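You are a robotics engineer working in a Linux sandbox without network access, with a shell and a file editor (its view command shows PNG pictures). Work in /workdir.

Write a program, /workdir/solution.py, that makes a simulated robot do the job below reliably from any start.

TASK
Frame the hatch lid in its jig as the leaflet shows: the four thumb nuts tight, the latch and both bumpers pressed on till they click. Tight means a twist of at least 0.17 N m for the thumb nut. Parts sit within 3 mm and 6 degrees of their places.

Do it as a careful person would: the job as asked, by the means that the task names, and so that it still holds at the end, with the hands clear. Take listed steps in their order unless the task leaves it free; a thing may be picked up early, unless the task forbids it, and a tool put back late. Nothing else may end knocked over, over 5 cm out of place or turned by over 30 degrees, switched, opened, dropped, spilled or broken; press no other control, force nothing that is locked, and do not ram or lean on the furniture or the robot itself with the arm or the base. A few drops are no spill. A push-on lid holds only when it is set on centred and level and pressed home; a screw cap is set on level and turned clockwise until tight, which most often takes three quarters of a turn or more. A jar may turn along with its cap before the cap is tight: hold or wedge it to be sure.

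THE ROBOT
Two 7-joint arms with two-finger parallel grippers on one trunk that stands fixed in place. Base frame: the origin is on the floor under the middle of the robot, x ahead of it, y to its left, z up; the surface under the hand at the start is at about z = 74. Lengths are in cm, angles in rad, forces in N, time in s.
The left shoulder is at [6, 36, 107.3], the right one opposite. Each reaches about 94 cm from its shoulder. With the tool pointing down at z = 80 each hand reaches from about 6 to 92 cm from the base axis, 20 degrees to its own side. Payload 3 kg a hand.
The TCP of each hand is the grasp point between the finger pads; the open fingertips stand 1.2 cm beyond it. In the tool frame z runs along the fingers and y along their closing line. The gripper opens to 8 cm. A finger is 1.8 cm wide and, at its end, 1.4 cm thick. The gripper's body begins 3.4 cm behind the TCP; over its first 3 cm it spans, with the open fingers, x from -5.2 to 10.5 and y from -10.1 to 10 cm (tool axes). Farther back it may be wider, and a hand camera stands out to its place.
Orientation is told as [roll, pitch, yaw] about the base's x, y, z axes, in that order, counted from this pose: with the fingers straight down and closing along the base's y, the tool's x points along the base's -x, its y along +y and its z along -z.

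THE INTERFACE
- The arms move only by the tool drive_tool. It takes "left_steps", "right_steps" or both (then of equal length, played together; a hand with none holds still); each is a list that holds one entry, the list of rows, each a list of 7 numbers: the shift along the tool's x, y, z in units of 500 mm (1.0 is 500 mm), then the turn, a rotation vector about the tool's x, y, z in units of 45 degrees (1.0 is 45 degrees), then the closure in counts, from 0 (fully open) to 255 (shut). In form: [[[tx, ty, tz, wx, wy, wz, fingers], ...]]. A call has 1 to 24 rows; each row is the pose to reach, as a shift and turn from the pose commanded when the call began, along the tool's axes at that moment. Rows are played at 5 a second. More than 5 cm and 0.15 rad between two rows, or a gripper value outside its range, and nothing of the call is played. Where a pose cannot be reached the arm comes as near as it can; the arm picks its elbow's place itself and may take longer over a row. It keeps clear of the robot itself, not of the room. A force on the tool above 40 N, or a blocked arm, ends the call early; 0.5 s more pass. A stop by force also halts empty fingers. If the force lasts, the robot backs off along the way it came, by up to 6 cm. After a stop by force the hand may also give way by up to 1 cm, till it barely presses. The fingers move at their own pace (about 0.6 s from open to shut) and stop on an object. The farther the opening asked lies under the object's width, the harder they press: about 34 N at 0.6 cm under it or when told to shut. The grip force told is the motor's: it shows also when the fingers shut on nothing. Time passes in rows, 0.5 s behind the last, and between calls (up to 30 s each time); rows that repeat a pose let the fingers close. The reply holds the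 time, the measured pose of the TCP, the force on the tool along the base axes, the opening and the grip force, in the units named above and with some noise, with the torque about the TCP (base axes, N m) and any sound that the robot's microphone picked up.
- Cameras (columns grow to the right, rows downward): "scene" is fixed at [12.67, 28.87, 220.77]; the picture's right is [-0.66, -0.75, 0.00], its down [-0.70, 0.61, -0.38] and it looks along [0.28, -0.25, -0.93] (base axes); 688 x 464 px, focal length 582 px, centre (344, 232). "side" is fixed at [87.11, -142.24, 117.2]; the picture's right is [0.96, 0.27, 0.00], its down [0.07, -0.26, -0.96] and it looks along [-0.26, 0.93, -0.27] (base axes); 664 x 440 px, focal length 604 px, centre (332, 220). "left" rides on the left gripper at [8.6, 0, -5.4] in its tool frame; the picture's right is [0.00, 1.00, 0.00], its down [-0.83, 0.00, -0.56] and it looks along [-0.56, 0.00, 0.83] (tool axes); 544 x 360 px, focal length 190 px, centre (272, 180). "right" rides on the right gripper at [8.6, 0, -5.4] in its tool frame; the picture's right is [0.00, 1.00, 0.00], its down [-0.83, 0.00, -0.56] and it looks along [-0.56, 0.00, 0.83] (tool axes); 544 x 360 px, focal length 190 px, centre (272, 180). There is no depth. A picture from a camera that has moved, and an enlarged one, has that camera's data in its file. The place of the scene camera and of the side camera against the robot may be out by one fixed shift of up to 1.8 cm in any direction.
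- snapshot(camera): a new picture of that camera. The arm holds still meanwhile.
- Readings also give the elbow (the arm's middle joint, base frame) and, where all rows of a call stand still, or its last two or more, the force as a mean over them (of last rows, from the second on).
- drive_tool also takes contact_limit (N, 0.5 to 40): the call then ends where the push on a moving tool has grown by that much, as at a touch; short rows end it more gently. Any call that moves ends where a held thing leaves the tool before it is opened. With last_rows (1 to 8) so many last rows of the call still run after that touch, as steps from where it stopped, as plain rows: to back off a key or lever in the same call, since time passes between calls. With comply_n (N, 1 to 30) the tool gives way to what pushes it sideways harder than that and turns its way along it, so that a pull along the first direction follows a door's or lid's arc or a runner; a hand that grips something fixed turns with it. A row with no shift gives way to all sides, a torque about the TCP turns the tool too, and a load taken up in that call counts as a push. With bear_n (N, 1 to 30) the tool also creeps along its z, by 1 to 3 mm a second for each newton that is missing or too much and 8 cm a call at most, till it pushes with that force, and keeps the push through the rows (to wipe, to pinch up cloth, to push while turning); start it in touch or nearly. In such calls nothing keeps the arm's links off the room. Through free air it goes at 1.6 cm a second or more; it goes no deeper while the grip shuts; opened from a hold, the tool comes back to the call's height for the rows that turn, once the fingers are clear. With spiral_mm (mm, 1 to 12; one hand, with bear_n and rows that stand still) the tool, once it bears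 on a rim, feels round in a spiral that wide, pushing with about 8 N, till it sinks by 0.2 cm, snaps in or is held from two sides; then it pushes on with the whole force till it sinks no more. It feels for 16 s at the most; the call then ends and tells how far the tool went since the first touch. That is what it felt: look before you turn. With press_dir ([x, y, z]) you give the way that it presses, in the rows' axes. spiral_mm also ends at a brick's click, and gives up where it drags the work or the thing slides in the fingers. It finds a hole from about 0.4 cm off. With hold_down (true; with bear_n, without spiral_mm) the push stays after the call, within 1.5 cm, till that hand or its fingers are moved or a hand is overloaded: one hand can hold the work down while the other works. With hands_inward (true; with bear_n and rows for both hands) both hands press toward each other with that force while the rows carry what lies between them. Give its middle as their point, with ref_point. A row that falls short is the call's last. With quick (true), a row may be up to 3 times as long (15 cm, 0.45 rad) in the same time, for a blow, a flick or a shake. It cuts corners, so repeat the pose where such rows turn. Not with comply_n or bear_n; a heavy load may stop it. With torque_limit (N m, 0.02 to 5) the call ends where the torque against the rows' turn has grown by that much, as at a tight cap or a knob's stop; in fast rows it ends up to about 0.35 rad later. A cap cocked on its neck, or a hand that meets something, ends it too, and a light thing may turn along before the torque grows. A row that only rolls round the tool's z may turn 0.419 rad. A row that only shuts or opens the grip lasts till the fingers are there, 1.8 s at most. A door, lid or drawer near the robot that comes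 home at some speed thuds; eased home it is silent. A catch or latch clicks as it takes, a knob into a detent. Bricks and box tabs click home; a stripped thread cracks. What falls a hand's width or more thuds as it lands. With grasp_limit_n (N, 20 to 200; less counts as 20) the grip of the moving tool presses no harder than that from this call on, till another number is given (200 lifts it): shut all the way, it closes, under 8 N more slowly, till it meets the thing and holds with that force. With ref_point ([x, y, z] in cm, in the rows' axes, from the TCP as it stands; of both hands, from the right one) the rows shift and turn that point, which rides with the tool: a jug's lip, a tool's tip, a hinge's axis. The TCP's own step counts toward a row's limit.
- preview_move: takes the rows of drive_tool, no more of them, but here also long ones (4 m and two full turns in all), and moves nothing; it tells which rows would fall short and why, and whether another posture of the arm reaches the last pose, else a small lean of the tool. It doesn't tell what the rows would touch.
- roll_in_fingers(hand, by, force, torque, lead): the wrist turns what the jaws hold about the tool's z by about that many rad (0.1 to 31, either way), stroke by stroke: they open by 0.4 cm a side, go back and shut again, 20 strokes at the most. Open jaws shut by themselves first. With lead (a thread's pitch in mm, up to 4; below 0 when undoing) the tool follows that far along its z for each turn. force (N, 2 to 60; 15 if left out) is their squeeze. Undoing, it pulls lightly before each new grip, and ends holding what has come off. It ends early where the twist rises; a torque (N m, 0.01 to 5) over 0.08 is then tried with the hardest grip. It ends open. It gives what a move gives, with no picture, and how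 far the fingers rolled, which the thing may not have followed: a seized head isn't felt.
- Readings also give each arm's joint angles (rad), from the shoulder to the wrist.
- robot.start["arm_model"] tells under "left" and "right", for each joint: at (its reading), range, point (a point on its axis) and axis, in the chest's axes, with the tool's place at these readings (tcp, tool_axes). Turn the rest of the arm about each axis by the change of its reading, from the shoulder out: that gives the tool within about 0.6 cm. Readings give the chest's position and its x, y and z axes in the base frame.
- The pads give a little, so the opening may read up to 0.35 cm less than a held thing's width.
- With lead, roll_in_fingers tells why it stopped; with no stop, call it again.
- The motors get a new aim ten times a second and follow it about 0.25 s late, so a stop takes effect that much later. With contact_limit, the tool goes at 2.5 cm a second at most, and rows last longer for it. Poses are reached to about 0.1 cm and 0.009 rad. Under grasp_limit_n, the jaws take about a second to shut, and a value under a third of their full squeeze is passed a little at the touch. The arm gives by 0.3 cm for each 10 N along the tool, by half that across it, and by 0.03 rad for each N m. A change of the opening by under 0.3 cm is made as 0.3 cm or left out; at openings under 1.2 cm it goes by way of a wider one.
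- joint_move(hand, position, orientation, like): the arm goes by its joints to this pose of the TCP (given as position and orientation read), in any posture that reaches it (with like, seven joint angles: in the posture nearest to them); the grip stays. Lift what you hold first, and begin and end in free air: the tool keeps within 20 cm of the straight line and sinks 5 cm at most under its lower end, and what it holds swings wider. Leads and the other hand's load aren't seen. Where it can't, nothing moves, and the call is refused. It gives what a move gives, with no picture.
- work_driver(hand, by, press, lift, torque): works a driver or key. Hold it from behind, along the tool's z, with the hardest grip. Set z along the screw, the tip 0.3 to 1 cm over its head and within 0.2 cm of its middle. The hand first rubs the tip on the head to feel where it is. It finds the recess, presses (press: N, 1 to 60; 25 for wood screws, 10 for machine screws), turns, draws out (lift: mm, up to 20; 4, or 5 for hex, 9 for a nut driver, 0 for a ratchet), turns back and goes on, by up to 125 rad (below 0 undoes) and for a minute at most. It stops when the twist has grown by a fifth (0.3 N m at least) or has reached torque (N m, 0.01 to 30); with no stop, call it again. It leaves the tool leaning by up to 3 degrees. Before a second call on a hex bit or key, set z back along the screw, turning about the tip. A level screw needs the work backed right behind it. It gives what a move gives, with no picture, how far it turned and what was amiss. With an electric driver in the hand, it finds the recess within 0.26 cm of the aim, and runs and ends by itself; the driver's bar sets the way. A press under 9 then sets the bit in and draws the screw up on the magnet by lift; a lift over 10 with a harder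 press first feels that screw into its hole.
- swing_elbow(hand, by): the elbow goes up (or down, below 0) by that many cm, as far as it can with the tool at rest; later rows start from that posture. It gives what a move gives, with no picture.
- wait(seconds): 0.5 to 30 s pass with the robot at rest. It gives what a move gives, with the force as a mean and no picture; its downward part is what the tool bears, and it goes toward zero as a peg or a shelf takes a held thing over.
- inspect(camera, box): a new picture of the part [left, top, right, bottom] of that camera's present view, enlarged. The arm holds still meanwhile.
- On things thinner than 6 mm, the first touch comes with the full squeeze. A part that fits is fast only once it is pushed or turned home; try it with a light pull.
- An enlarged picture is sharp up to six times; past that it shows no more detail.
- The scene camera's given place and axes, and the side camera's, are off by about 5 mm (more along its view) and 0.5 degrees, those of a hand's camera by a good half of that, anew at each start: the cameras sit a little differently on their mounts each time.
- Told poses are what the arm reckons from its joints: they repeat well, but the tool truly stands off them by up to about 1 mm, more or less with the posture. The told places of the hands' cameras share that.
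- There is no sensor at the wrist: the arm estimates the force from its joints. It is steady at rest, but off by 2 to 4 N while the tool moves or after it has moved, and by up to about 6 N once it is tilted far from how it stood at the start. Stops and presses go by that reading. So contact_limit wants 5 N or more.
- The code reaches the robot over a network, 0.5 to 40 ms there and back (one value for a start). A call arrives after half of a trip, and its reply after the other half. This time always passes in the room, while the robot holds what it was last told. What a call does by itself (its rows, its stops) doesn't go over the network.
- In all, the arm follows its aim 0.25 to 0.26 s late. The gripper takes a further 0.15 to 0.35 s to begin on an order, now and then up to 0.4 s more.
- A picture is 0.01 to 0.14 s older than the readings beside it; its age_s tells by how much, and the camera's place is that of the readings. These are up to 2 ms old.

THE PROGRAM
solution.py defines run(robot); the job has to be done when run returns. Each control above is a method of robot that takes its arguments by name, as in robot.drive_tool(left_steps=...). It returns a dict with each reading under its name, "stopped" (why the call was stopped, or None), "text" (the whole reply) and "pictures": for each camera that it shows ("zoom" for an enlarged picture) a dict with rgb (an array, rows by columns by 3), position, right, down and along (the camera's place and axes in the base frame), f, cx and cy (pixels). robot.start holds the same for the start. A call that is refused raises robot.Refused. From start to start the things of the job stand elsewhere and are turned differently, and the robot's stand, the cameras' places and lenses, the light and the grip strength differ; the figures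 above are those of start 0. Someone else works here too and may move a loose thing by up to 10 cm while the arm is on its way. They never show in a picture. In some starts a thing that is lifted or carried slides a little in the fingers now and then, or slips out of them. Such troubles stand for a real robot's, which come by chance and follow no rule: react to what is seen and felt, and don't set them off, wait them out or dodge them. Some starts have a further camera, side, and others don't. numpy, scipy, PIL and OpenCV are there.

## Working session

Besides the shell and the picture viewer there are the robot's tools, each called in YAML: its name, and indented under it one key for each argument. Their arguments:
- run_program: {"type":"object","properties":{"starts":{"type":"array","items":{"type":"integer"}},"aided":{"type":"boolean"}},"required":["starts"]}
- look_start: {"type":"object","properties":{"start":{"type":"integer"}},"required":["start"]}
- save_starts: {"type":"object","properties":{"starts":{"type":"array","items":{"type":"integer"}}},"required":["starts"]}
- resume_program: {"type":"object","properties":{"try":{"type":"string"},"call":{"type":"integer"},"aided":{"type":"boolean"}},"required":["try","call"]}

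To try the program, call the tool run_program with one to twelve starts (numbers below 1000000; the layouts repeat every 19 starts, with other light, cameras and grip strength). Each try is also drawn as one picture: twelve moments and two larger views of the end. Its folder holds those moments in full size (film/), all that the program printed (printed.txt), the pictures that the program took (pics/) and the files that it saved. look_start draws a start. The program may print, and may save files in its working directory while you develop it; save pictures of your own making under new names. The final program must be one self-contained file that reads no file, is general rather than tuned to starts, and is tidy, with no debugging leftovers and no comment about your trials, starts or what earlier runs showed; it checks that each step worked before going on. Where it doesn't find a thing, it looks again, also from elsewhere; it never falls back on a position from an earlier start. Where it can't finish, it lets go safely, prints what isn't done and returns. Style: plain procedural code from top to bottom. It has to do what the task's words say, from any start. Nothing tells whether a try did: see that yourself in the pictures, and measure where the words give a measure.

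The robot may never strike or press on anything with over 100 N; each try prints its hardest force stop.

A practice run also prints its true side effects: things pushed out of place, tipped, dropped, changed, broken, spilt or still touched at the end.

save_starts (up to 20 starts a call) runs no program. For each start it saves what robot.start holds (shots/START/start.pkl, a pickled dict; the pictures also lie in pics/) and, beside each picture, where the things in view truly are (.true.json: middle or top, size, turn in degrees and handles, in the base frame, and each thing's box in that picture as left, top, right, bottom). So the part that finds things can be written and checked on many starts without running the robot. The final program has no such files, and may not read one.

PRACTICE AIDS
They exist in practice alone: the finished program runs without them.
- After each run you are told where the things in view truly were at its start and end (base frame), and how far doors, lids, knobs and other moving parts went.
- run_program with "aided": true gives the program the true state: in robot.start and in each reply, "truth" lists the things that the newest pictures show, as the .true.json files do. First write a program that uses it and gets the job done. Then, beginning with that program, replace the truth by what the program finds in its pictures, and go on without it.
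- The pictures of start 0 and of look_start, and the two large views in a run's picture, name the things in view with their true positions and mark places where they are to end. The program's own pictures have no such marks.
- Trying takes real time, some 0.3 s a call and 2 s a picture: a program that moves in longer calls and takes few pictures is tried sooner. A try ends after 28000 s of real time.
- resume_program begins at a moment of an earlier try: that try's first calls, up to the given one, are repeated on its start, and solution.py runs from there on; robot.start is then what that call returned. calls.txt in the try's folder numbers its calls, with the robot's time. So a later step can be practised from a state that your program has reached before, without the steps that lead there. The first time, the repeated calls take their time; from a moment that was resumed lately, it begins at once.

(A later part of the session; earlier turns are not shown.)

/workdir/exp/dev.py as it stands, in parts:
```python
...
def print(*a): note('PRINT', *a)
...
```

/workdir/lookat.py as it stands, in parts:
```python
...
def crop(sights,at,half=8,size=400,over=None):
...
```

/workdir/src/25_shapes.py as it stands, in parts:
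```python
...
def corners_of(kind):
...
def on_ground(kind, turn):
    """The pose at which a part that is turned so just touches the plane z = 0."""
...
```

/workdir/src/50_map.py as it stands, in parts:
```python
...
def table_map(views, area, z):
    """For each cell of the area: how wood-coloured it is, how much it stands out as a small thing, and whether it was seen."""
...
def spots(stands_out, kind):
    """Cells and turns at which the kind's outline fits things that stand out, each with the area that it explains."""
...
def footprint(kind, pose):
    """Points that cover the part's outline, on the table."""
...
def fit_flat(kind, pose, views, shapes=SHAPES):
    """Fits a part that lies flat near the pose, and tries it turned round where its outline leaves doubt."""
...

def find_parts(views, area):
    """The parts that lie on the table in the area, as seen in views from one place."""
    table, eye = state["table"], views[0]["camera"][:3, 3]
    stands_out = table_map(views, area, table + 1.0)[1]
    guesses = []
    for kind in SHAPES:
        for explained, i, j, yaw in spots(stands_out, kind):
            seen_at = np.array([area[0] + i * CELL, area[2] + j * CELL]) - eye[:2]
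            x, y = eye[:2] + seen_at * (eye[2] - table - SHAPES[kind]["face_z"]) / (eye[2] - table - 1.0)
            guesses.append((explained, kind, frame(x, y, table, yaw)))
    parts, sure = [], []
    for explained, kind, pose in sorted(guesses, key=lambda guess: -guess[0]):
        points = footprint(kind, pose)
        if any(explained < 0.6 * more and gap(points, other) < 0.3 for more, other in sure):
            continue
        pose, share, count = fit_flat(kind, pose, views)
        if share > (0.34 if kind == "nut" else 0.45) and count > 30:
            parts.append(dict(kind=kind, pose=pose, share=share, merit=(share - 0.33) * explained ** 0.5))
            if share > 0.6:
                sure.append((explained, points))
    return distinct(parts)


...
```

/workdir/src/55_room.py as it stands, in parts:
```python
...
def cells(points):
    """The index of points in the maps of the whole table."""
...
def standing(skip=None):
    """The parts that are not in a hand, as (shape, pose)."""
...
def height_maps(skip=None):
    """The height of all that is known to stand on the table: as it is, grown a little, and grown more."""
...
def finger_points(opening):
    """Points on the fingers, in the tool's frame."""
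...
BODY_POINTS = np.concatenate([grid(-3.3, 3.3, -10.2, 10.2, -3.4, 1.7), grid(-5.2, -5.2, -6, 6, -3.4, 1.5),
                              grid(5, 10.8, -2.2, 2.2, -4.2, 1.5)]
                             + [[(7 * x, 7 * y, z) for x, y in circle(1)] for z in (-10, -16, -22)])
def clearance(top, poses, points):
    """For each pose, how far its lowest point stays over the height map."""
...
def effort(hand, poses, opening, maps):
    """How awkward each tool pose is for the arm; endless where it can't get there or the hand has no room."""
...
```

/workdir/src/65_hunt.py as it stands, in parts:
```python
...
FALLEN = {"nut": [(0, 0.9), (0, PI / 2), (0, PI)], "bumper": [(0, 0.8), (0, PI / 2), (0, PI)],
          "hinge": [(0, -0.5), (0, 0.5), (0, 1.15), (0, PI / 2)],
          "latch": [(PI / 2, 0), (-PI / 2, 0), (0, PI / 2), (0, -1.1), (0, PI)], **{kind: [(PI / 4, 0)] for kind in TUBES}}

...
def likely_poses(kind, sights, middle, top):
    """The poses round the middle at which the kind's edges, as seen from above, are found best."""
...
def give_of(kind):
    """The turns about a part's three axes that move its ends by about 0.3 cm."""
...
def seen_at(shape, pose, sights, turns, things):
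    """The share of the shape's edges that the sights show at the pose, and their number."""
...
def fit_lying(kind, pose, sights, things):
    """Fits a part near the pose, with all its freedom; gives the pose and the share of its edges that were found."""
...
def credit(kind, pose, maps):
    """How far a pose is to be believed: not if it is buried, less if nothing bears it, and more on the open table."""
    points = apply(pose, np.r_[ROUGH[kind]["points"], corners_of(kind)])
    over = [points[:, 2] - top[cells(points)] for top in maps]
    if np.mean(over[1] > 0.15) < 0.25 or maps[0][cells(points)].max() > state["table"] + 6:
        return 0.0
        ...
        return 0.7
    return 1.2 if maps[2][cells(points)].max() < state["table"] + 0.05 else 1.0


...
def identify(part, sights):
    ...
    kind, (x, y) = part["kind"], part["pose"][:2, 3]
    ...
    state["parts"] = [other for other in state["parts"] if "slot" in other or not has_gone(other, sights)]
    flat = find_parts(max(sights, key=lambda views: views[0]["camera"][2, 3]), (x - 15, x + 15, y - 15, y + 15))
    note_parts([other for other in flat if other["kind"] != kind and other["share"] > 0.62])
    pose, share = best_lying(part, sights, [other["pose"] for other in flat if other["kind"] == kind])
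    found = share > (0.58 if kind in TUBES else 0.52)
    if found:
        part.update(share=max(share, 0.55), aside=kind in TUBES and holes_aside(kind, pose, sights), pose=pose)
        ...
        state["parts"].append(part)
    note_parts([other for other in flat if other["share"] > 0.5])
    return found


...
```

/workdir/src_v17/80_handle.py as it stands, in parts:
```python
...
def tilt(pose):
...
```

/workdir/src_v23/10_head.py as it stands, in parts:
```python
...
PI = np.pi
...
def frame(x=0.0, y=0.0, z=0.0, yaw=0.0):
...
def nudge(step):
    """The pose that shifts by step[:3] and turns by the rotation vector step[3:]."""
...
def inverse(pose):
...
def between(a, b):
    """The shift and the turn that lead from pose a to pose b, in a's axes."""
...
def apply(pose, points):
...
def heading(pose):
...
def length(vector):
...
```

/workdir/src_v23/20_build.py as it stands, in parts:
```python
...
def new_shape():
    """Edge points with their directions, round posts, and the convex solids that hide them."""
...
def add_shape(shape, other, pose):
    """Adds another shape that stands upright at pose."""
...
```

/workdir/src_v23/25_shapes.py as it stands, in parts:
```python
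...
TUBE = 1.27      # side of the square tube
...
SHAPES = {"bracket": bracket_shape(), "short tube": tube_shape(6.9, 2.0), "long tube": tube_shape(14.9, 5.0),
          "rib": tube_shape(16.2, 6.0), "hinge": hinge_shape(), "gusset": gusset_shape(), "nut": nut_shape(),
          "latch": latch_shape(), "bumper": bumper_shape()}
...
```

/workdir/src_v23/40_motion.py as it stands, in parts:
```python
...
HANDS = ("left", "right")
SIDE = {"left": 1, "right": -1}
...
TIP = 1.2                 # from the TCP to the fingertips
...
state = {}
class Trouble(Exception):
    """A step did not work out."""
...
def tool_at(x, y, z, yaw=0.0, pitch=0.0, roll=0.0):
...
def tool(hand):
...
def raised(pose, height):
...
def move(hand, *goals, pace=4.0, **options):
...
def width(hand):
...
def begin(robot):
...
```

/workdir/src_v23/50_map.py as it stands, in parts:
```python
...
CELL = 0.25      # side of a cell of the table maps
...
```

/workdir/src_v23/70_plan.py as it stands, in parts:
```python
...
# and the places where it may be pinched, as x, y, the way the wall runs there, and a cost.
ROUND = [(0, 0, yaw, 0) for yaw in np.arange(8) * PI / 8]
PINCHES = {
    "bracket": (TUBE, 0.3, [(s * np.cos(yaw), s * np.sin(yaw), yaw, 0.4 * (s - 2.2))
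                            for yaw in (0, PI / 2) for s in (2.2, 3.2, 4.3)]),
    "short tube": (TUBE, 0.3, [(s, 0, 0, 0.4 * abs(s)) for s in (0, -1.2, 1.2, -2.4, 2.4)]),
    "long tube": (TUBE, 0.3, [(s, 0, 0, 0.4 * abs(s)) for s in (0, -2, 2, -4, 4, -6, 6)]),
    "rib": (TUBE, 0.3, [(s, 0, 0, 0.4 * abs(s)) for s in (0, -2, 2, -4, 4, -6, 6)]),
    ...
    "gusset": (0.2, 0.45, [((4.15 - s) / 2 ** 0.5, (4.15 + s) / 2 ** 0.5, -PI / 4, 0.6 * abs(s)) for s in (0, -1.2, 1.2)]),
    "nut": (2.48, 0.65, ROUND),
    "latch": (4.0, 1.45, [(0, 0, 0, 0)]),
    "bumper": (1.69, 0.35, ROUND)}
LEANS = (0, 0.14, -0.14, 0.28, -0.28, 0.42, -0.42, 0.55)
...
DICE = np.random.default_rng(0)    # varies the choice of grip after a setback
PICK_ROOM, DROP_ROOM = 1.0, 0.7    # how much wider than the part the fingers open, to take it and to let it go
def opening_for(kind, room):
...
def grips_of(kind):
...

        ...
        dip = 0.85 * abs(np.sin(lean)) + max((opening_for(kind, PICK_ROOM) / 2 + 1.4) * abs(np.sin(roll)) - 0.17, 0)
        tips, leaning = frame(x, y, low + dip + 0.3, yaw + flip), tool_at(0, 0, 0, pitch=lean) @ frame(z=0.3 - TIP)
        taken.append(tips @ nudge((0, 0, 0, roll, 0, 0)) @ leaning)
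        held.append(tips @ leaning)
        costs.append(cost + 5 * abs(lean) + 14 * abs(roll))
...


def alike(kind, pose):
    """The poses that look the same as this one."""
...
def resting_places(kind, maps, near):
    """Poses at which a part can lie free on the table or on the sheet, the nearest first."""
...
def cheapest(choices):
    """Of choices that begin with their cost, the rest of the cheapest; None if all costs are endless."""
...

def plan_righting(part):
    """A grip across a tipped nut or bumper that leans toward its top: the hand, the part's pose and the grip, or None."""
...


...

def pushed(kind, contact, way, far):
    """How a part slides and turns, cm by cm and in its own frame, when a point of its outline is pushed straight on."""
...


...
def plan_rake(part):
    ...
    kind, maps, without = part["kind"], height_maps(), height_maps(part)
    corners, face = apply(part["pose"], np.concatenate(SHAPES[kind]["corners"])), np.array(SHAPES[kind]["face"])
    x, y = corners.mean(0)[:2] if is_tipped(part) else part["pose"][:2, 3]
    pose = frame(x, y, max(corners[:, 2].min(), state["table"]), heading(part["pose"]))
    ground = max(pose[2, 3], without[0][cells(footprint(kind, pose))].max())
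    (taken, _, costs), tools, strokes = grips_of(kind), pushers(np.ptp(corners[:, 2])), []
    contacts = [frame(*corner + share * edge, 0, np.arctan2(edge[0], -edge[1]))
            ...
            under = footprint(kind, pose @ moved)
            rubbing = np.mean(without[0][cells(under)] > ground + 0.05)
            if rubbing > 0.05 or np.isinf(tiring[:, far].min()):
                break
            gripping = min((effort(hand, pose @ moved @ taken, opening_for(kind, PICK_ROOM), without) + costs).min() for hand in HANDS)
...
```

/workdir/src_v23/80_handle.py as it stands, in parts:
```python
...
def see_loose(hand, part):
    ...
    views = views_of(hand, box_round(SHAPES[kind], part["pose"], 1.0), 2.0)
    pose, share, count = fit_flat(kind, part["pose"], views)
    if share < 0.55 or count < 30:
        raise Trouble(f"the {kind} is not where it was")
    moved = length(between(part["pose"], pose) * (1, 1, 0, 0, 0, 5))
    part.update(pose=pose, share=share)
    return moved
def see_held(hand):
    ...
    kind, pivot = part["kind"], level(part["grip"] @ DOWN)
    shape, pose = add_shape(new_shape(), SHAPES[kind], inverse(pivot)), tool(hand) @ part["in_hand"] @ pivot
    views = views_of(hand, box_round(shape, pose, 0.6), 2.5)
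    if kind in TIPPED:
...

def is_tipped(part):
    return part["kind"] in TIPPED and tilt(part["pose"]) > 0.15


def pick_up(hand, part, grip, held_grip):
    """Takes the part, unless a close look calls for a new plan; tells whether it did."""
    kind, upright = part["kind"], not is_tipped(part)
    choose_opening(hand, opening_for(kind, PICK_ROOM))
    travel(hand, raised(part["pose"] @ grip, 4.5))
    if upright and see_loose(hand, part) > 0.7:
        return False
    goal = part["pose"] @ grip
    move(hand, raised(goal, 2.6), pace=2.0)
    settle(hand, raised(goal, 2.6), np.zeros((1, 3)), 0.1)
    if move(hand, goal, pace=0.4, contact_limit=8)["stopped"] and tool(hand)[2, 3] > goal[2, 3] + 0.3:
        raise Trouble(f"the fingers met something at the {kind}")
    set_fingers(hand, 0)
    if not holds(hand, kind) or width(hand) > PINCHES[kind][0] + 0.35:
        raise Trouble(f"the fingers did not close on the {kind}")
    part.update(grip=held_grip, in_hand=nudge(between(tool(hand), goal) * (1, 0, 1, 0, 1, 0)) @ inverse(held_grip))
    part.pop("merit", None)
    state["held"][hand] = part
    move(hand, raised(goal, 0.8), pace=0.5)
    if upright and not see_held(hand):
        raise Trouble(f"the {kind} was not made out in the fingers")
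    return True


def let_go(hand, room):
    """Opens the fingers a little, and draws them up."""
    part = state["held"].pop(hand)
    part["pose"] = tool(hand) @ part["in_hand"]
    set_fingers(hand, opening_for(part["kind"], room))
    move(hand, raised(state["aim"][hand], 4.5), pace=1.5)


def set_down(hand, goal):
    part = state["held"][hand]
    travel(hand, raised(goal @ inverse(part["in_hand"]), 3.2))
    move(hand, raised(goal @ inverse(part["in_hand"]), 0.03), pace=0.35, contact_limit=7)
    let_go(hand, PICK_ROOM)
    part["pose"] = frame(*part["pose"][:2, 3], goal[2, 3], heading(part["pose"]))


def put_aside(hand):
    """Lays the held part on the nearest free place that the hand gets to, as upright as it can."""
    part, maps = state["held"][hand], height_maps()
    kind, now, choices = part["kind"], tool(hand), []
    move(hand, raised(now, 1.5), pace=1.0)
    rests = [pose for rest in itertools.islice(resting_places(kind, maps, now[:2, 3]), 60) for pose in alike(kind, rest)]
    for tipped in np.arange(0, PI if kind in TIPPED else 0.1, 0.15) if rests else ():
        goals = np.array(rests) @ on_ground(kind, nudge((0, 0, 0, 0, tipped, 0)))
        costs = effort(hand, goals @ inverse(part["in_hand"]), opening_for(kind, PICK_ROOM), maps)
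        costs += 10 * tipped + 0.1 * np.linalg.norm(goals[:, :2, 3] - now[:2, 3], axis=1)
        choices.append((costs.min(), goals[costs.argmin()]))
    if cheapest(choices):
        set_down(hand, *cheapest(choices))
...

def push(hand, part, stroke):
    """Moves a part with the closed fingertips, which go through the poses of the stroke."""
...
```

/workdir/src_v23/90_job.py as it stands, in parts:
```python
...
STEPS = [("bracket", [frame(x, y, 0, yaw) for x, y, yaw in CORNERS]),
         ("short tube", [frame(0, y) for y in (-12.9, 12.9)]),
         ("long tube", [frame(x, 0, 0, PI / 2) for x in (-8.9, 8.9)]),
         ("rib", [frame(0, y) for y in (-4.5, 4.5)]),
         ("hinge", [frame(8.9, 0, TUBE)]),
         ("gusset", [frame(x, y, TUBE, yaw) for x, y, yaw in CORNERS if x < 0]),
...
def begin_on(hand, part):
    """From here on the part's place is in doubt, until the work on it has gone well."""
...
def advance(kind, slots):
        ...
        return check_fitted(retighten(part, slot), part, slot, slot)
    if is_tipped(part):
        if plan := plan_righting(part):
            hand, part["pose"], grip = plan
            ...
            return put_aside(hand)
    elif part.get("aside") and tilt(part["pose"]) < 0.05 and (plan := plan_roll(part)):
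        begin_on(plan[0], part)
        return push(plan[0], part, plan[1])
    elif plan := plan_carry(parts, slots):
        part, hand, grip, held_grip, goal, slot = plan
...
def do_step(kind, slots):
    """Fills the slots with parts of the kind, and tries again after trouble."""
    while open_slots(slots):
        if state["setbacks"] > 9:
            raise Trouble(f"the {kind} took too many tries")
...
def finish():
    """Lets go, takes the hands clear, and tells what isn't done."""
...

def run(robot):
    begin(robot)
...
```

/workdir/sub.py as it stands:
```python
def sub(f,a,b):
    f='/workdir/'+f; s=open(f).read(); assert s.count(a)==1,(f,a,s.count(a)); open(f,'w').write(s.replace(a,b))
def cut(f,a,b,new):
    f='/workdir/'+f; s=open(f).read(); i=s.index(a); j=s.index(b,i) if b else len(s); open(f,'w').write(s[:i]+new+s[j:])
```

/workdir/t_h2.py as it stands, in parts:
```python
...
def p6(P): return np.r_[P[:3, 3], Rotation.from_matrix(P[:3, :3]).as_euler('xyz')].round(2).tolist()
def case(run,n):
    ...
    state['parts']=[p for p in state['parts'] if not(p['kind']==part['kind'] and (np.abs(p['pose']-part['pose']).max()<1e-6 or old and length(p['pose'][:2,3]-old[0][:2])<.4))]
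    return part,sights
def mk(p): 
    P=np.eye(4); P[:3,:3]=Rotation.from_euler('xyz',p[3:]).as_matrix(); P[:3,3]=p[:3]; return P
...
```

```bash
cd /workdir && sed -i 's/^ROUND = \[/ALL_ROUND = [/; s/0.65, ROUND)/0.65, ALL_ROUND)/; s/0.35, ROUND)/0.35, ALL_ROUND)/' src/70_plan.py && sed -i 's/TIPPED/ROUND/g' src/80_handle.py && export OMP_NUM_THREADS=1 OPENBLAS_NUM_THREADS=1 && (python3 t_id.py 73:285 74:281 80:312 76:383 76:410 85:296 73:348 73:395 73:514 75:384 75:698 76:1602 > /tmp/a.txt 2>&1 & python3 t_id.py 74:1901 80:1491 73:1150 73:1198 84:1115 80:163 75:2578 80:2637 85:1486 75:3179 022_start72:153 022_start64:944 > /tmp/b.txt 2>&1; wait; cat /tmp/a.txt /tmp/b.txt | cut -c1-230)
```

```text
73:285 short tube OK [64.28, 20.54, 74.09, -0.01, -0.01, 0.08] 0.65 cr 1.0 aside 20s
74:281 short tube -- [72.26, 29.41, 75.0, 0.19, -0.01, -0.01] 0.49 cr 1.0  18s
80:312 short tube OK [61.86, 16.08, 74.29, 0.38, 0.01, 2.98] 0.6 cr 1.0 aside gone [('gusset', [73.45, 22.59])] 19s
76:383 short tube -- [70.9, 4.84, 74.81, 0.12, -0.01, 1.58] 0.46 cr 1.0  18s
76:410 short tube OK [75.26, -8.32, 73.92, 0.0, -0.01, 0.61] 0.71 cr 1.0 aside 13s
85:296 short tube OK [59.9, 27.26, 74.01, -0.03, -0.01, 0.21] 0.71 cr 1.0 aside 11s
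73:348 short tube -- [76.31, 15.64, 74.98, -0.13, -0.02, 1.57] 0.36 cr 1.0  18s
73:395 short tube -- [59.47, 20.53, 74.69, -0.71, 0.02, -3.13] 0.57 cr 1.0  18s
73:514 short tube -- [75.64, -11.7, 74.0, -0.08, 0.0, -3.07] 0.45 cr 1.0  18s
75:384 long tube -- [61.13, -15.6, 74.72, 0.72, 0.08, 3.09] 0.55 cr 1.0  28s
75:698 hinge OK [52.97, -3.48, 76.58, -0.15, 1.22, 0.03] 0.72 cr 1.0  gone [('rib', [60.2, -15.16])] 34s
76:1602 hinge OK [58.42, -2.85, 76.88, -0.0, 1.08, 3.13] 0.62 cr 1.0  gone [('rib', [63.49, -4.8])] 58s
74:1901 latch OK [62.92, 7.66, 76.83, -1.54, -0.01, 0.05] 0.54 cr 1.0  30s
80:1491 latch -- [60.28, -3.41, 76.91, -1.58, 0.01, 0.21] 0.52 cr 1.0  28s
73:1150 nut OK [84.6, -16.1, 75.11, -0.11, 1.54, -0.46] 0.63 cr 1.2  19s
73:1198 nut -- [73.67, 3.02, 76.86, 0.41, 1.16, 0.41] 0.46 cr 1.0  gone [('short tube', [88.97, 14.08])] 22s
84:1115 nut OK [50.21, -16.16, 75.13, -0.5, 1.55, 0.11] 0.64 cr 1.0  22s
80:163 bracket OK [73.25, 22.96, 73.93, 0.01, -0.02, 2.72] 0.59 cr 1.2  30s
75:2578 bumper -- [64.61, -13.01, 78.53, 2.82, 1.27, 1.22] 0.39 cr 1.0  23s
80:2637 bumper -- [54.21, -12.23, 77.14, 0.97, 1.39, -3.02] 0.41 cr 1.0  21s
85:1486 bumper -- [57.77, 7.26, 76.88, -0.08, 1.36, -0.04] 0.38 cr 1.0  20s
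75:3179 bumper -- [86.91, -9.4, 77.04, -1.73, 1.45, 3.04] 0.41 cr 1.0  gone [('rib', [60.2, -15.16])] 20s
022_start72:153 bracket OK [52.16, -11.41, 75.32, 0.61, 0.01, 0.02] 0.56 cr 1.0  28s
022_start64:944 bumper OK [61.83, -24.02, 74.92, -3.1, 1.46, -1.21] 0.84 cr 1.2  10s
```

```bash
cd /workdir && cat > t_true.py <<'EOF'
# usage: t_true.py RUN:N:pose:half ... -> fit from a given pose, overlay
from t_h2 import *
import lookat
rows=[]
for a in sys.argv[1:]:
    run,n,p,half=a.split(':'); run=run if '_' in run else '023_start'+run; part,sights=case(run,int(n)); k=part['kind']; P=mk(eval(p)); best=(P,0)
    rng=np.random.default_rng(0)
    for i in range(25):
        g=P@nudge(rng.normal(0,(.5,.5,.05,0,0,.08))*(i>0)); q,s=fit_lying(k,g,sights,standing(part))
        if s>best[1] and length(between(P,q)[3:5])<.25: best=(q,s)
    q,s=best; print(a,p6(q),round(s,2),[round(seen_at(ROUGH[k],q,[v],give_of(k),standing(part))[0],2) for v in sights],'cr',credit(k,q,height_maps(part)),'table',round(state['table'],2))
    rows.append(lookat.crop(sights,apply(q,SHAPES[k]['points'].mean(0)),float(half),over=(ROUGH[k],q,standing(part))))
im=Image.fromarray(np.vstack(rows)); im.thumbnail((1200,1200)); im.save('/tmp/m.png')
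EOF
python3 t_true.py '74:281:[60,31,73.9,0,0,-.15]:5' '80:312:[61.9,16.2,74,0,0,-.16]:5' '80:1491:[60.28,-3.41,76.91,-1.58,0.01,0.21]:4.5'
```

```text
74:281:[60,31,73.9,0,0,-.15]:5 [59.54, 31.77, 73.95, -0.01, 0.01, -0.2] 0.7 [0.72, 0.64, 0.54] cr 1.0 table 73.94
80:312:[61.9,16.2,74,0,0,-.16]:5 [62.14, 16.37, 74.04, -0.07, 0.0, -0.16] 0.57 [0.5, 0.62, 0.42] cr 1.0 table 74.04
80:1491:[60.28,-3.41,76.91,-1.58,0.01,0.21]:4.5 [60.3, -3.37, 76.9, -1.56, 0.0, 0.22] 0.52 [0.44, 0.58, 0.46] cr 1.0 table 74.04
```

View /tmp/m.png

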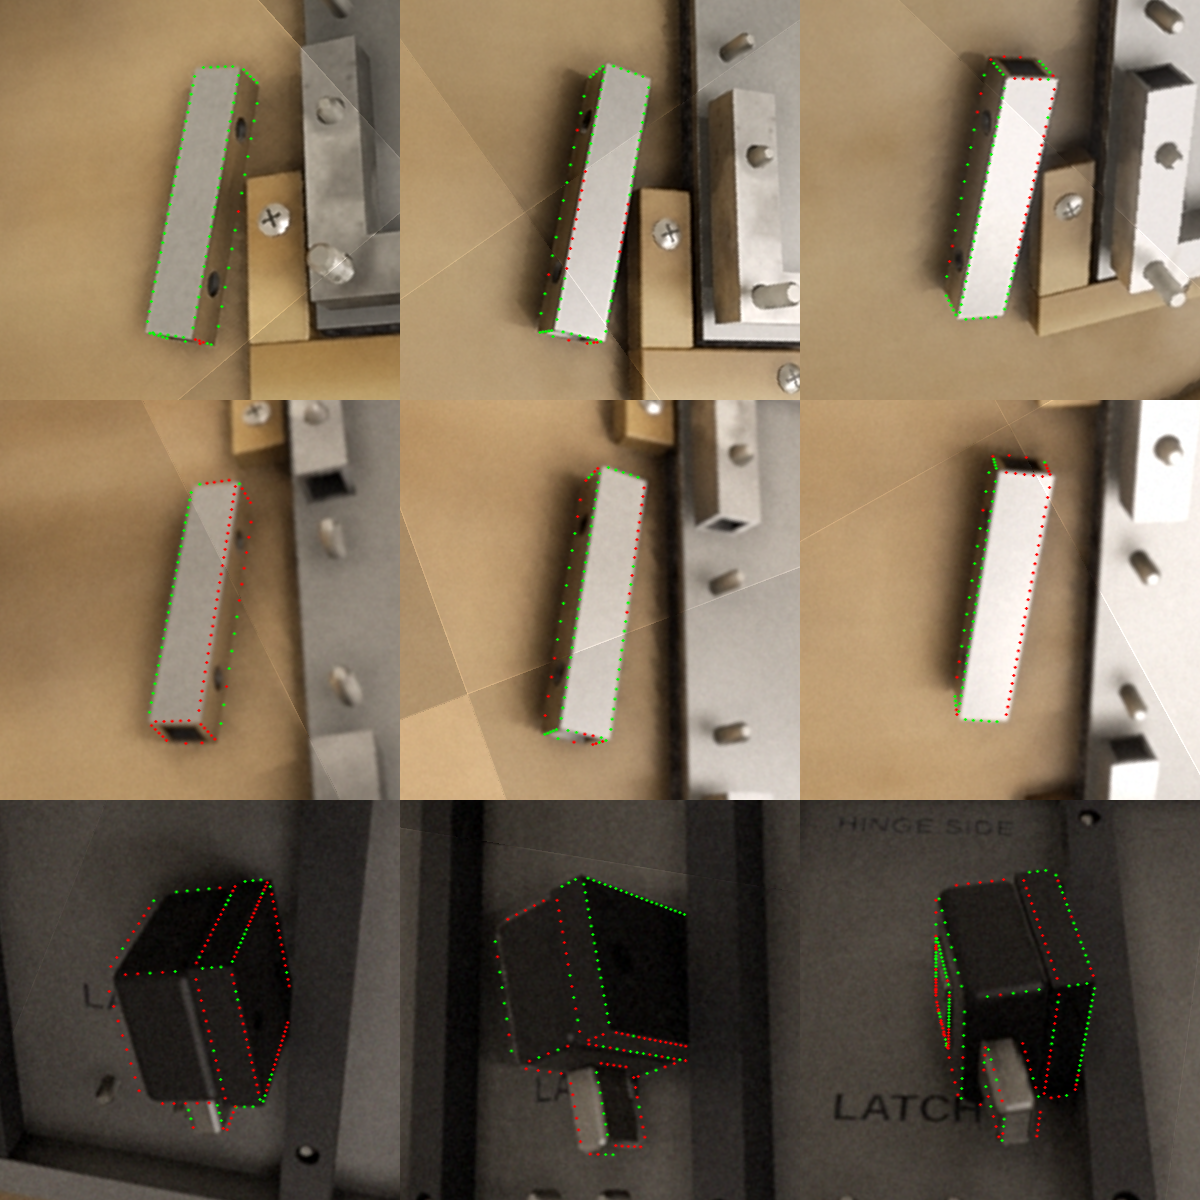

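```bash
cd /workdir && cat > t_x.py <<'EOF'
from t_h2 import *
for run,n,true in (('74',281,[59.54,31.77,-.2]),('80',312,[62.14,16.37,-.16]),('76',383,[75,-8,0]),('73',395,[64.28,20.54,.08]),('75',384,[69,-19,0])):
    part,sights=case('023_start'+run,n); k=part['kind']; x,y=part['pose'][:2,3]; area=(x-15,x+15,y-15,y+15)
    views=max(sights, key=lambda views: views[0]["camera"][2, 3]); so=table_map(views,area,state['table']+1)[1]
    print(run,n,true,[(round(e),round(area[0]+i*CELL,1),round(area[2]+j*CELL,1),round(w,2)) for e,i,j,w in sorted(spots(so,k),reverse=True)[:5]])
    print('   ',[p6(g) for g in likely_poses(k,sights,part['pose'][:2,3],height_maps(part)[0])[:24] if length(g[:2,3]-true[:2])<2])
EOF
python3 t_x.py; python3 lookat.py 023_start76:383:72:-14:12 023_start75:384:66:-17:12
```

```text
74 281 [59.54, 31.77, -0.2] [(93, np.float64(59.4), np.float64(31.6), np.float64(2.87)), (73, np.float64(49.1), np.float64(22.9), np.float64(1.83)), (58, np.float64(66.4), np.float64(28.4), np.float64(3.13)), (31, np.float64(56.1), np.float64(24.1), np.float64(1.57)), (26, np.float64(75.1), np.float64(29.6), np.float64(0.0))]
    [[59.61, 30.38, 74.78, 0.79, 0.0, 0.0], [59.11, 31.38, 75.18, 0.79, 0.0, 2.94], [59.11, 30.38, 74.78, 0.79, 0.0, 2.64], [59.11, 29.88, 75.14, 0.0, 0.0, 2.84], [59.61, 30.88, 74.78, 0.79, 0.0, 0.3], [59.11, 30.88, 75.39, 0.0, 0.43, 2.64], [59.11, 30.38, 75.23, 0.0, -0.14, 0.0], [59.11, 29.88, 75.98, 0.79, 0.0, 0.51], [59.11, 30.38, 75.32, 0.0, 0.29, 3.04], [59.61, 29.88, 75.39, 0.0, 0.43, 0.41], [60.11, 30.38, 75.72, 0.0, -0.29, 2.64]]
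80 312 [62.14, 16.37, -0.16] [(76, np.float64(62.2), np.float64(16.4), np.float64(3.0)), (26, np.float64(51.7), np.float64(9.2), np.float64(1.57)), (24, np.float64(61.2), np.float64(13.4), np.float64(3.13)), (21, np.float64(51.7), np.float64(12.4), np.float64(1.7)), (19, np.float64(51.7), np.float64(4.9), np.float64(1.7))]
    [[62.2, 14.41, 74.89, 0.79, 0.0, 3.04], [62.2, 16.41, 74.44, 0.0, 0.0, 2.94], [60.7, 15.41, 74.89, 0.79, 0.0, 0.41], [61.7, 15.41, 75.49, 0.0, -0.43, 2.84]]
76 383 [75, -8, 0] [(112, np.float64(75.0), np.float64(-3.1), np.float64(3.13)), (31, np.float64(67.8), np.float64(-18.8), np.float64(3.13)), (29, np.float64(85.0), np.float64(-19.1), np.float64(1.57)), (17, np.float64(84.8), np.float64(4.9), np.float64(0.91)), (16, np.float64(70.8), np.float64(-20.1), np.float64(2.74))]
    []
73 395 [64.28, 20.54, 0.08] [(80, np.float64(59.5), np.float64(17.8), np.float64(0.0)), (50, np.float64(43.2), np.float64(24.8), np.float64(1.96)), (31, np.float64(48.2), np.float64(39.8), np.float64(1.17)), (30, np.float64(47.2), np.float64(41.6), np.float64(0.39)), (29, np.float64(46.0), np.float64(38.8), np.float64(1.96))]
    []
75 384 [69, -19, 0] [(213, np.float64(59.9), np.float64(-16.4), np.float64(3.08)), (208, np.float64(67.7), np.float64(-26.2), np.float64(3.08)), (197, np.float64(68.4), np.float64(-20.9), np.float64(3.02)), (24, np.float64(70.2), np.float64(-8.2), np.float64(1.57))]
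    []
```

View /tmp/m.png

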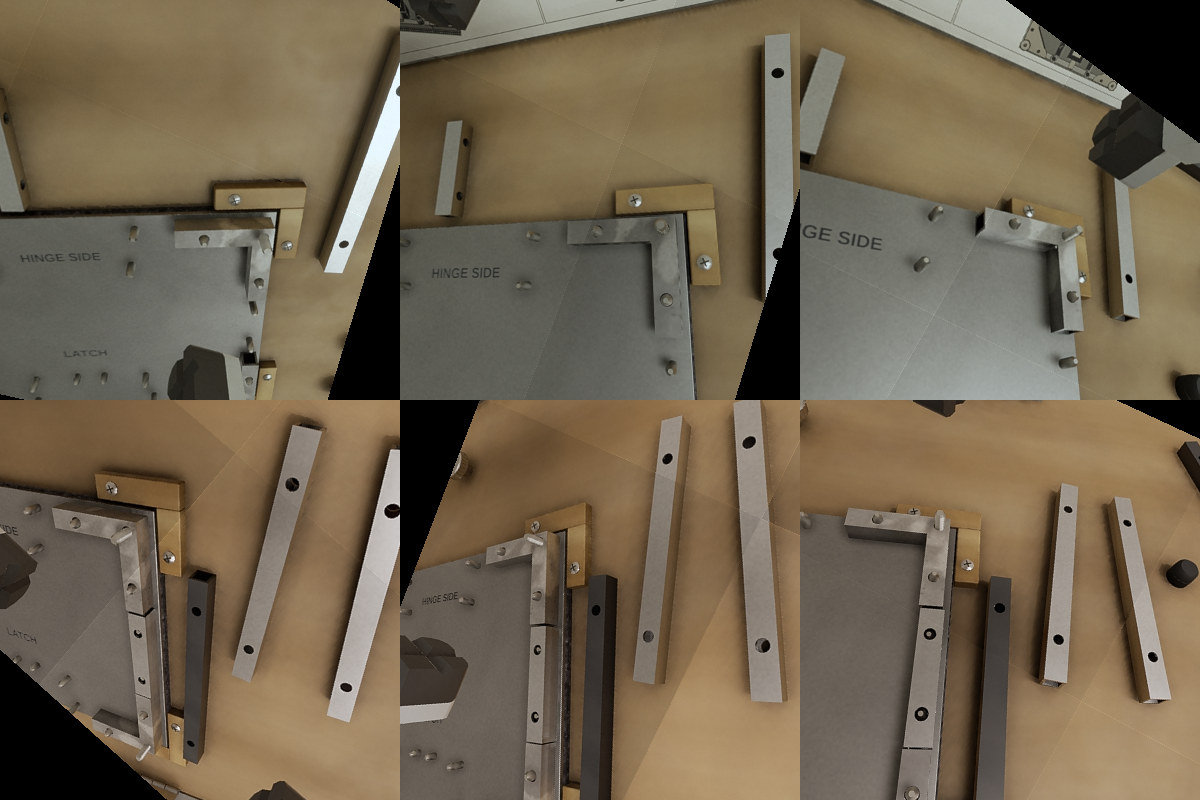

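```bash
cd /workdir && python3 - <<'EOF'
from sub import *
f='src/50_map.py'
cut(f,'def find_parts(views, area):','    parts, sure = [], []','''def flat_guesses(views, area, kinds):
    """Kinds and poses that would explain what stands out from the table, each with the area explained, the best first."""
    table, eye = state["table"], views[0]["camera"][:3, 3]
    stands_out = table_map(views, area, table + 1.0)[1]
    guesses = []
    for kind in kinds:
        for explained, i, j, yaw in spots(stands_out, kind):
            seen = np.array([area[0] + i * CELL, area[2] + j * CELL]) - eye[:2]
            x, y = eye[:2] + seen * (eye[2] - table - SHAPES[kind]["face_z"]) / (eye[2] - table - 1.0)
            guesses.append((explained, kind, frame(x, y, table, yaw)))
    return sorted(guesses, key=lambda guess: -guess[0])


def find_parts(views, area):
    """The parts that lie on the table in the area, as seen in views from one place."""
''')
sub(f,'''    for explained, kind, pose in sorted(guesses, key=lambda guess: -guess[0]):
        points''','''    for explained, kind, pose in flat_guesses(views, area, SHAPES):
        points''')
f='src/65_hunt.py'
sub(f,'''(0, -1.1), (0, PI)], **{kind: [(PI / 4, 0)] for kind in TUBES}}''','''(0, -1.1), (0, PI)]}''')
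sub(f,'''    flat = find_parts(max(sights, key=lambda views: views[0]["camera"][2, 3]), (x - 15, x + 15, y - 15, y + 15))
''','''    area = (x - 18, x + 18, y - 18, y + 18)
    flat = find_parts(max(sights, key=lambda views: views[0]["camera"][2, 3]), area)
''')
sub(f,'''[other["pose"] for other in flat if other["kind"] == kind])''','''[pose for views in sights for _, _, pose in flat_guesses(views, area, [kind])[:4]])''')
EOF
cat > t_x.py <<'EOF'
from t_h2 import *
part,sights=case('023_start75',384)
for p in state['parts']:
    if p['kind'] in TUBES and 'slot' not in p: print(p['kind'],p6(p['pose']),seen_at(ROUGH[p['kind']],p['pose'],sights,give_of(p['kind']),standing(p)), seen_at(SHAPES[p['kind']],p['pose'],sights,give_of(p['kind']),standing(p)),len(ROUGH[p['kind']]['points']))
q,s=fit_lying('long tube',mk([68.4,-20.9,74,0,0,3.02]),sights,standing(part)); print(p6(q),s,credit('long tube',q,height_maps(part)))
part,sights=case('023_start80',312)
for p in state['parts']:
    if 'slot' not in p: print(p['kind'],p6(p['pose'])[:2],np.round(seen_at(ROUGH[p['kind']],p['pose'],sights,give_of(p['kind']),standing(p)),2),len(ROUGH[p['kind']]['points']),end='; ')
EOF
python3 t_x.py
```

```text
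long tube [68.55, -21.18, 74.02, -0.0, 0.0, 3.0] (0.8045558112682867, 799) (0.7906267817734465, 959) 210
rib [59.33, -16.64, 74.02, -0.0, 0.0, 3.1] (0.8929293051159732, 700) (0.8772651418163284, 862) 226
rib [75.14, -35.82, 74.02, -0.0, 0.0, 0.23] (0.8930660439074526, 437) (0.8737940142094391, 534) 226
long tube [67.84, -26.11, 74.02, 0.0, 0.0, 3.13] (0.8315135724141078, 645) (0.7885981713937807, 787) 210
[68.52, -21.1, 74.06, 0.01, 0.0, 2.99] 0.8564785832502018 0.0
rib [50.0, -24.53] [0. 0.] 226; hinge [45.06, -0.57] [  0.66 559.  ] 588; gusset [56.42, 42.3] [  0.59 176.  ] 180; rib [87.41, -25.56] [0. 0.] 226; gusset [43.45, 31.92] [ 0.68 92.  ] 180; long tube [69.34, -22.39] [ 0.59 47.  ] 210; latch [77.78, -51.36] [0. 0.] 304; long tube [77.22, 3.08] [  0.75 369.  ] 210; gusset [73.45, 22.59] [2.00e-02 6.64e+02] 180; bumper [58.13, -20.93] [ 0.45 51.  ] 84; bumper [54.15, -41.53] [0. 0.] 84; short tube [50.82, 50.53] [0. 0.] 114; nut [39.26, -20.48] [0. 0.] 128; nut [61.87, -30.3] [ 0.29 34.  ] 128; nut [68.95, -41.7] [0. 0.] 128; nut [53.32, -37.32] [0. 0.] 128; 
```

```bash
cd /workdir && python3 - <<'EOF'
from sub import *
sub('t_h2.py',"    return part,sights\n","""    prev=[s for s in sorted(glob.glob(f'runs/{run}/state*.pkl')) if int(s[-8:-4])<n]
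    if prev:
        P=pickle.load(open(prev[-1],'rb'))['parts']
        state['parts']=[p for p in state['parts'] if 'merit' not in p or any(q['kind']==p['kind'] and length(q['pose'][:2,3]-p['pose'][:2,3])<1 for q in P)]
    return part,sights
""")
EOF
export OMP_NUM_THREADS=1 OPENBLAS_NUM_THREADS=1 && (python3 t_id.py 73:285 74:281 80:312 76:383 73:395 75:384 75:516 80:344 74:313 76:457 80:811 > /tmp/a.txt 2>&1 & python3 t_id.py 73:363 73:447 73:480 73:531 74:402 80:1539 80:1523 74:1949 75:757 76:1669 85:469 > /tmp/b.txt 2>&1; wait; cat /tmp/a.txt /tmp/b.txt | cut -c1-200)
```

```text
73:285 short tube OK [64.28, 20.54, 74.09, -0.01, -0.01, 0.08] 0.65 cr 1.0 aside 24s
74:281 short tube OK [59.54, 31.77, 73.95, 0.01, -0.01, 2.95] 0.7 cr 1.0 aside 15s
80:312 short tube OK [61.86, 16.08, 74.29, 0.37, 0.01, 2.98] 0.6 cr 1.0 aside gone [('gusset', [73.45, 22.59])] 24s
76:383 short tube OK [75.06, -3.07, 73.99, -0.03, 0.0, 3.11] 0.8 cr 1.0 aside 15s
73:395 short tube OK [64.29, 20.49, 74.05, -0.07, -0.02, 0.07] 0.72 cr 1.0 aside 16s
75:384 long tube OK [67.85, -26.18, 74.05, 0.03, 0.0, 3.13] 1.0 cr 1.2  19s
75:516 rib OK [69.26, -19.07, 74.04, 0.0, 0.0, 3.11] 0.83 cr 1.0  gone [('rib', [59.33, -16.64])] 22s
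80:344 short tube OK [62.18, 16.39, 73.97, 0.0, -0.02, 2.99] 0.62 cr 1.0 aside gone [('gusset', [73.45, 22.59])] 26s
74:313 short tube OK [59.55, 31.79, 73.91, -0.0, -0.01, 2.95] 0.7 cr 1.0 aside 22s
76:457 short tube OK [76.1, -10.89, 73.92, -0.01, -0.0, 2.35] 0.89 cr 1.2 aside 15s
80:811 long tube OK [75.1, 1.96, 73.95, 0.01, -0.0, 1.84] 0.71 cr 1.0 aside gone [('short tube', [82.5, -6.12]), ('gusset', [73.45, 22.59])] 21s
73:363 short tube OK [64.28, 20.54, 74.05, -0.01, -0.01, 0.07] 0.65 cr 1.0 aside 21s
73:447 short tube OK [64.33, 20.52, 74.03, -0.01, 0.01, 0.08] 0.69 cr 1.0 aside 23s
73:480 short tube OK [64.33, 20.33, 74.04, -0.16, -0.0, 0.07] 0.76 cr 1.0 aside 14s
73:531 short tube OK [64.34, 20.53, 74.05, 0.0, 0.01, 0.08] 0.65 cr 1.0 aside 19s
74:402 short tube OK [59.57, 31.77, 73.91, -0.01, -0.0, 2.95] 0.71 cr 1.0 aside 16s
80:1539 latch -- [54.64, -3.49, 75.26, -0.21, 0.02, -1.52] 0.28 cr 1.0  32s
80:1523 latch -- [60.32, -3.34, 76.9, -1.56, 0.01, 0.24] 0.48 cr 1.0  36s
74:1949 latch OK [62.9, 7.62, 76.78, -1.59, 0.01, 0.04] 0.59 cr 1.0  35s
75:757 hinge OK [52.95, -3.47, 76.59, -0.15, 1.23, 0.03] 0.75 cr 1.0  gone [('rib', [60.2, -15.16])] new [('hinge', [35.74, 1.13])] 43s
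76:1669 hinge -- [70.02, -4.66, 75.61, -0.01, -0.55, -3.13] 0.45 cr 1.0  70s
85:469 long tube OK [68.49, -2.55, 76.14, 0.04, -0.0, 1.98] 0.78 cr 1.0 aside 17s
```

```bash
cd /workdir && python3 - <<'EOF'
from sub import *
f='src/65_hunt.py'
sub(f,'''    return 1.2 if maps[2][cells(points)].max() < state["table"] + 0.05 else 1.0
''','''    in_the_open = maps[2][cells(points)].max() < state["table"] + 0.05
    return (1.2 if in_the_open else 1.0) * (0.9 if kind not in FALLEN and tilt(pose) > 0.12 else 1.0)
''')
sub(f,'''    """How far a pose is to be believed: not if it is buried, less if nothing bears it, and more on the open table."""''',
'''    """How far a pose is to be believed: not if it is buried, less if it floats or leans, and more on the open table."""''')
sub(f,'''    found = share > (0.58 if kind in TUBES else 0.52)
''','''    found = share > (0.56 if kind in TUBES else 0.45 if kind == "latch" else 0.5)
''')
sub(f,'''other["share"] > 0.5])''','''other["share"] > 0.55])''')
f='src/70_plan.py'
sub(f,'''    "bumper": (1.69, 0.35, ALL_ROUND)}
''','''    "bumper": (1.69, 0.35, ALL_ROUND + [(0.45 * np.cos(yaw), 0.45 * np.sin(yaw), yaw, 2) for yaw in np.arange(16) * PI / 8])}
# Where a part that has fallen over may be pinched: a point, and the part's axis along which the fingers close.
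FALLEN_PINCHES = {"nut": [((0, 0, 1.38), 1), ((0, 0, 0.9), 2)], "bumper": [((0, 0, 0.75), 1), ((0, 0, 0.72), 2)],
                  "latch": [((0, 0, 1.35), 1), ((0, 0, 1.35), 2), ((0, 1.75, 1.2), 0), ((0, -1.75, 1.2), 0)],
                  "hinge": [((x, y, z), axis) for x, z, axis in ((-0.4, 0.12, 2), (1.05, 2.0, 0)) for y in (0, -3, 3, -6, 6)]}
''')
cut(f,'def plan_righting(part):','def pushed(','''def is_tipped(part):
    return part["kind"] in FALLEN and tilt(part["pose"]) > (0.15 if part["kind"] in ROUND else 0.55)


def leaning(leans):
    return np.array([tool_at(0, 0, 0, pitch=lean) for lean in leans])


def plan_righting(part):
    """The grip with which a fallen part is best turned upright: the hand, the part's pose and the grip, or None."""
    kind, maps, poses, grips = part["kind"], height_maps(part), [part["pose"]], []
    opening, leans, ends = opening_for(kind, PICK_ROOM), np.arange(-0.5, 0.85, 0.1), leaning(np.arange(-0.5, 0.95, 0.1))
    if kind in ROUND:
        spin = np.arctan2(-part["pose"][2, 1], -part["pose"][2, 0])
        poses = [part["pose"] @ frame(yaw=spin + turn) for turn in np.arange(8 if tilt(part["pose"]) > 2.8 else 1) * PI / 8]
    for pose, (point, axis), way, shift in itertools.product(poses, FALLEN_PINCHES[kind], (-1, 1), (0, -0.45, 0.45)):
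        pinch, (x, y, z) = apply(pose, point), way * pose[:3, axis]
        if abs(z) > 0.72:
            continue
        base = frame(*pinch, np.arctan2(-x, y))
        squared = base @ nudge((0, 0, 0, -np.arcsin(z), 0, 0)) @ inverse(base) @ pose    # as the closing fingers turn it
        tools = base @ leaning(leans) @ frame(shift, 0, 0.4 - TIP)
        lifts = np.clip(0.12 - clearance(maps[0], tools, finger_points(opening)), 0, 0.65)
        tools[:, 2, 3] += lifts
        left = np.arccos(np.clip(squared[:3, 2] @ tools[:, :3, :3] @ ends[:, 2, :3].T, -1, 1)).min(1)
        costs = 7 * left + np.abs(leans) + 2 * lifts + 3 * abs(z) + 4 * abs(shift) + 0.3 * abs(point[1])
        for hand in HANDS:
            total = costs + effort(hand, tools, opening, maps) + min(state["setbacks"], 2) * DICE.random()
            grips.append((total.min(), hand, squared, inverse(squared) @ tools[total.argmin()]))
    return cheapest(grips)


def plan_rest(hand, part):
    """A free place on the table for the held part, where it comes to lie as upright as the hand can turn it; or None."""
    kind, maps, choices = part["kind"], height_maps(), []
    opening, middle = opening_for(kind, PICK_ROOM), corners_of(kind).mean(0)
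    near = (tool(hand)[:2, 3] + apply(state["lid"], (-8, 24 * SIDE[hand], 0))[:2]) / 2
    rests = (rest for rest in resting_places(kind, maps, near) if rest[2, 3] < state["table"] + 0.1)
    rests = np.array([pose for rest in itertools.islice(rests, 40 if kind in ROUND else 120) for pose in alike(kind, rest)])
    for lying in leaning(np.arange(-0.6, 1.05, 0.1)) @ part["in_hand"] if is_tipped(part) else [np.eye(4)]:
        lying = frame(yaw=np.arctan2(lying[0, 1], lying[1, 1])) @ lying
        goals = rests.reshape(-1, 4, 4) @ on_ground(kind, frame(*middle - apply(lying, middle)) @ lying)
        tools = goals @ inverse(part["in_hand"])
        drops = np.maximum(0.1 - clearance(maps[0], tools, finger_points(opening)), 0.45 - clearance(maps[2], tools, BODY_POINTS))
        drops = drops.clip(0, 1.0)
        goals[:, 2, 3] += drops
        costs = effort(hand, goals @ inverse(part["in_hand"]), opening, maps) + 10 * tilt(lying) + 2 * drops
        choices += zip(costs + 0.1 * np.linalg.norm(goals[:, :2, 3] - near, axis=1), goals)
    return cheapest(choices)


def plan_roll(part):
    """A stroke that rolls a tube from its side, or the hinge from its leaf: the hand and the tool's poses, or None."""
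    kind, pose, without, strokes = part["kind"], part["pose"], height_maps(part), []
    if part.get("aside") and tilt(pose) < 0.05:
        pivots = [pose @ frame(yaw=side) @ frame(TUBE / 2) for side in (-PI / 2, PI / 2)]
        swing = [frame(*apply(nudge((0, 0, -0.15, 0, turn, 0)), (-0.3, 0, TUBE))) for turn in np.linspace(0, 1.1, 7)]
    elif kind == "hinge" and pose[2, 0] < -0.97 and pose[2, 3] < state["table"] + 1.6:
        pivots = [frame(*pose[:2, 3], state["table"], np.arctan2(-pose[1, 2], -pose[0, 2]))]
        swing = [frame(x, 0, z) for x, z in np.linspace((-2.6, 1.6), (0.7, 1.25), 7)]
    else:
        return None
    for pivot, hand, lean, flip in itertools.product(pivots, HANDS, (0, 0.15), (0, PI)):
        stroke = pivot @ np.array(swing) @ tool_at(0, 0, 0, 0, lean) @ frame(-0.9, 0, -TIP, flip)
        room = without[1][cells(footprint(kind, frame(*1.5 * pivot[:2, 0]) @ pose))].max()
        cost = effort(hand, stroke, 0, without).max() + 3 * lean + DICE.random()
        strokes.append((cost if room < pivot[2, 3] + 0.05 else np.inf, hand, stroke))
    return cheapest(strokes)


''')
sub(f,'''    corners, face = apply(part["pose"], np.concatenate(SHAPES[kind]["corners"])), np.array(SHAPES[kind]["face"])
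    x, y = corners.mean(0)[:2] if is_tipped(part) else part["pose"][:2, 3]
    pose = frame(x, y, max(corners[:, 2].min(), state["table"]), heading(part["pose"]))
    ground = max(pose[2, 3], without[0][cells(footprint(kind, pose))].max())
''','''    corners, face = apply(part["pose"], corners_of(kind)), np.array(SHAPES[kind]["face"])
    x, y = corners.mean(0)[:2] if is_tipped(part) else part["pose"][:2, 3]
    pose = frame(x, y, max(corners[:, 2].min(), state["table"]), np.arctan2(-part["pose"][0, 1], part["pose"][1, 1]))
    in_the_way = without[0] > pose[2, 3] + 0.3
''')
sub(f,'''            rubbing = np.mean(without[0][cells(under)] > ground + 0.05)
            if rubbing > 0.05 or np.isinf(tiring[:, far].min()):
''','''            rubbing = in_the_way[cells(under)].mean()
            if rubbing > at_first + 0.05 or np.isinf(tiring[:, far].min()):
''')
sub(f,'''    (taken, _, costs), tools, strokes =''','''    at_first = in_the_way[cells(footprint(kind, pose))].mean()
    (taken, _, costs), tools, strokes =''')
sub(f,"        tips, leaning = frame(x, y, low + dip + 0.3, yaw + flip), tool_at(0, 0, 0, pitch=lean) @ frame(z=0.3 - TIP)\n        taken.append(tips @ nudge((0, 0, 0, roll, 0, 0)) @ leaning)\n        held.append(tips @ leaning)",
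"        tips, back = frame(x, y, low + dip + 0.3, yaw + flip), tool_at(0, 0, 0, pitch=lean) @ frame(z=0.3 - TIP)\n        taken.append(tips @ nudge((0, 0, 0, roll, 0, 0)) @ back)\n        held.append(tips @ back)")
f='src/80_handle.py'
cut(f,'def is_tipped(part):','def pick_up(','')
sub(f,'''    pose, share, count = fit_flat(kind, part["pose"], views)
    if share < 0.55 or count < 30:
        raise Trouble(f"the {kind} is not where it was")
    moved = length(between(part["pose"], pose) * (1, 1, 0, 0, 0, 5))
''','''    pose, share, count = fit_flat(kind, part["pose"], views, ROUGH if part.get("aside") else SHAPES)
    moved = length(between(part["pose"], pose) * (1, 1, 0, 0, 0, 5))
    if share < (0.4 if moved < 0.35 else 0.55) or count < 30:
        raise Trouble(f"the {kind} is not where it was")
''')
sub(f,'''    shape, pose = add_shape(new_shape(), SHAPES[kind], inverse(pivot)), tool(hand) @ part["in_hand"] @ pivot
''','''    shape = add_shape(new_shape(), (ROUGH if part.get("aside") else SHAPES)[kind], inverse(pivot))
    pose = tool(hand) @ part["in_hand"] @ pivot
''')
sub(f,'or width(hand) > PINCHES[kind][0] + 0.35:','or upright and width(hand) > PINCHES[kind][0] + 0.35:')
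cut(f,'def put_aside(hand):','def push(','''def put_aside(hand):
    """Lays the held part on a free place, or else straight down."""
    now = tool(hand)
    move(hand, raised(now, 1.5), pace=1.0)
    if plan := plan_rest(hand, state["held"][hand]):
        set_down(hand, *plan)
    else:
        move(hand, raised(now, state["table"] + TIP - now[2, 3]), pace=0.4, contact_limit=7)
        let_go(hand, PICK_ROOM)


''')
sub(f,'''    let_go(hand, PICK_ROOM)
    part["pose"] = frame(*part["pose"][:2, 3], goal[2, 3], heading(part["pose"]))
''','''    let_go(hand, PICK_ROOM)
    if not is_tipped(part):
        part["pose"] = frame(*part["pose"][:2, 3], goal[2, 3], heading(part["pose"]))
''')
f='src/90_job.py'
sub(f,'''    if is_tipped(part):
        if plan''','''    if plan := plan_roll(part):
        begin_on(plan[0], part)
        return push(plan[0], part, plan[1])
    if is_tipped(part):
        if plan''')
sub(f,'''    elif part.get("aside") and tilt(part["pose"]) < 0.05 and (plan := plan_roll(part)):
        begin_on(plan[0], part)
        return push(plan[0], part, plan[1])
''','')
sub(f,'state["setbacks"] > 9','state["setbacks"] > 12')
cut(f,'def run(robot):',None,'''def insist(action, *arguments):
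    """Does something, and does it again if it runs into trouble."""
    for _ in range(2):
        try:
            return action(*arguments)
        except (Trouble, state["robot"].Refused) as trouble:
            print(trouble)
    return action(*arguments)


def run(robot):
    begin(robot)
    try:
        insist(locate_lid)
        for hand in HANDS:
            insist(calibrate, hand)
            insist(survey, hand)
        for kind, slots in STEPS:
            do_step(kind, slots)
    except (Trouble, robot.Refused) as trouble:
        print(f"stopped: {trouble}")
    finish()
''')
EOF
grep -n "is_tipped" src/*.py | cut -c1-140
```

```text
src/70_plan.py:120:def is_tipped(part):
src/70_plan.py:159:    for lying in leaning(np.arange(-0.6, 1.05, 0.1)) @ part["in_hand"] if is_tipped(part) else [np.eye(4)]:
src/70_plan.py:216:    x, y = corners.mean(0)[:2] if is_tipped(part) else part["pose"][:2, 3]
src/80_handle.py:80:    kind, upright = part["kind"], not is_tipped(part)
src/80_handle.py:115:    if not is_tipped(part):
src/80_handle.py:135:    if not is_tipped(part) and see_loose(hand, part) > 0.7:
src/90_job.py:77:    if is_tipped(part):
```

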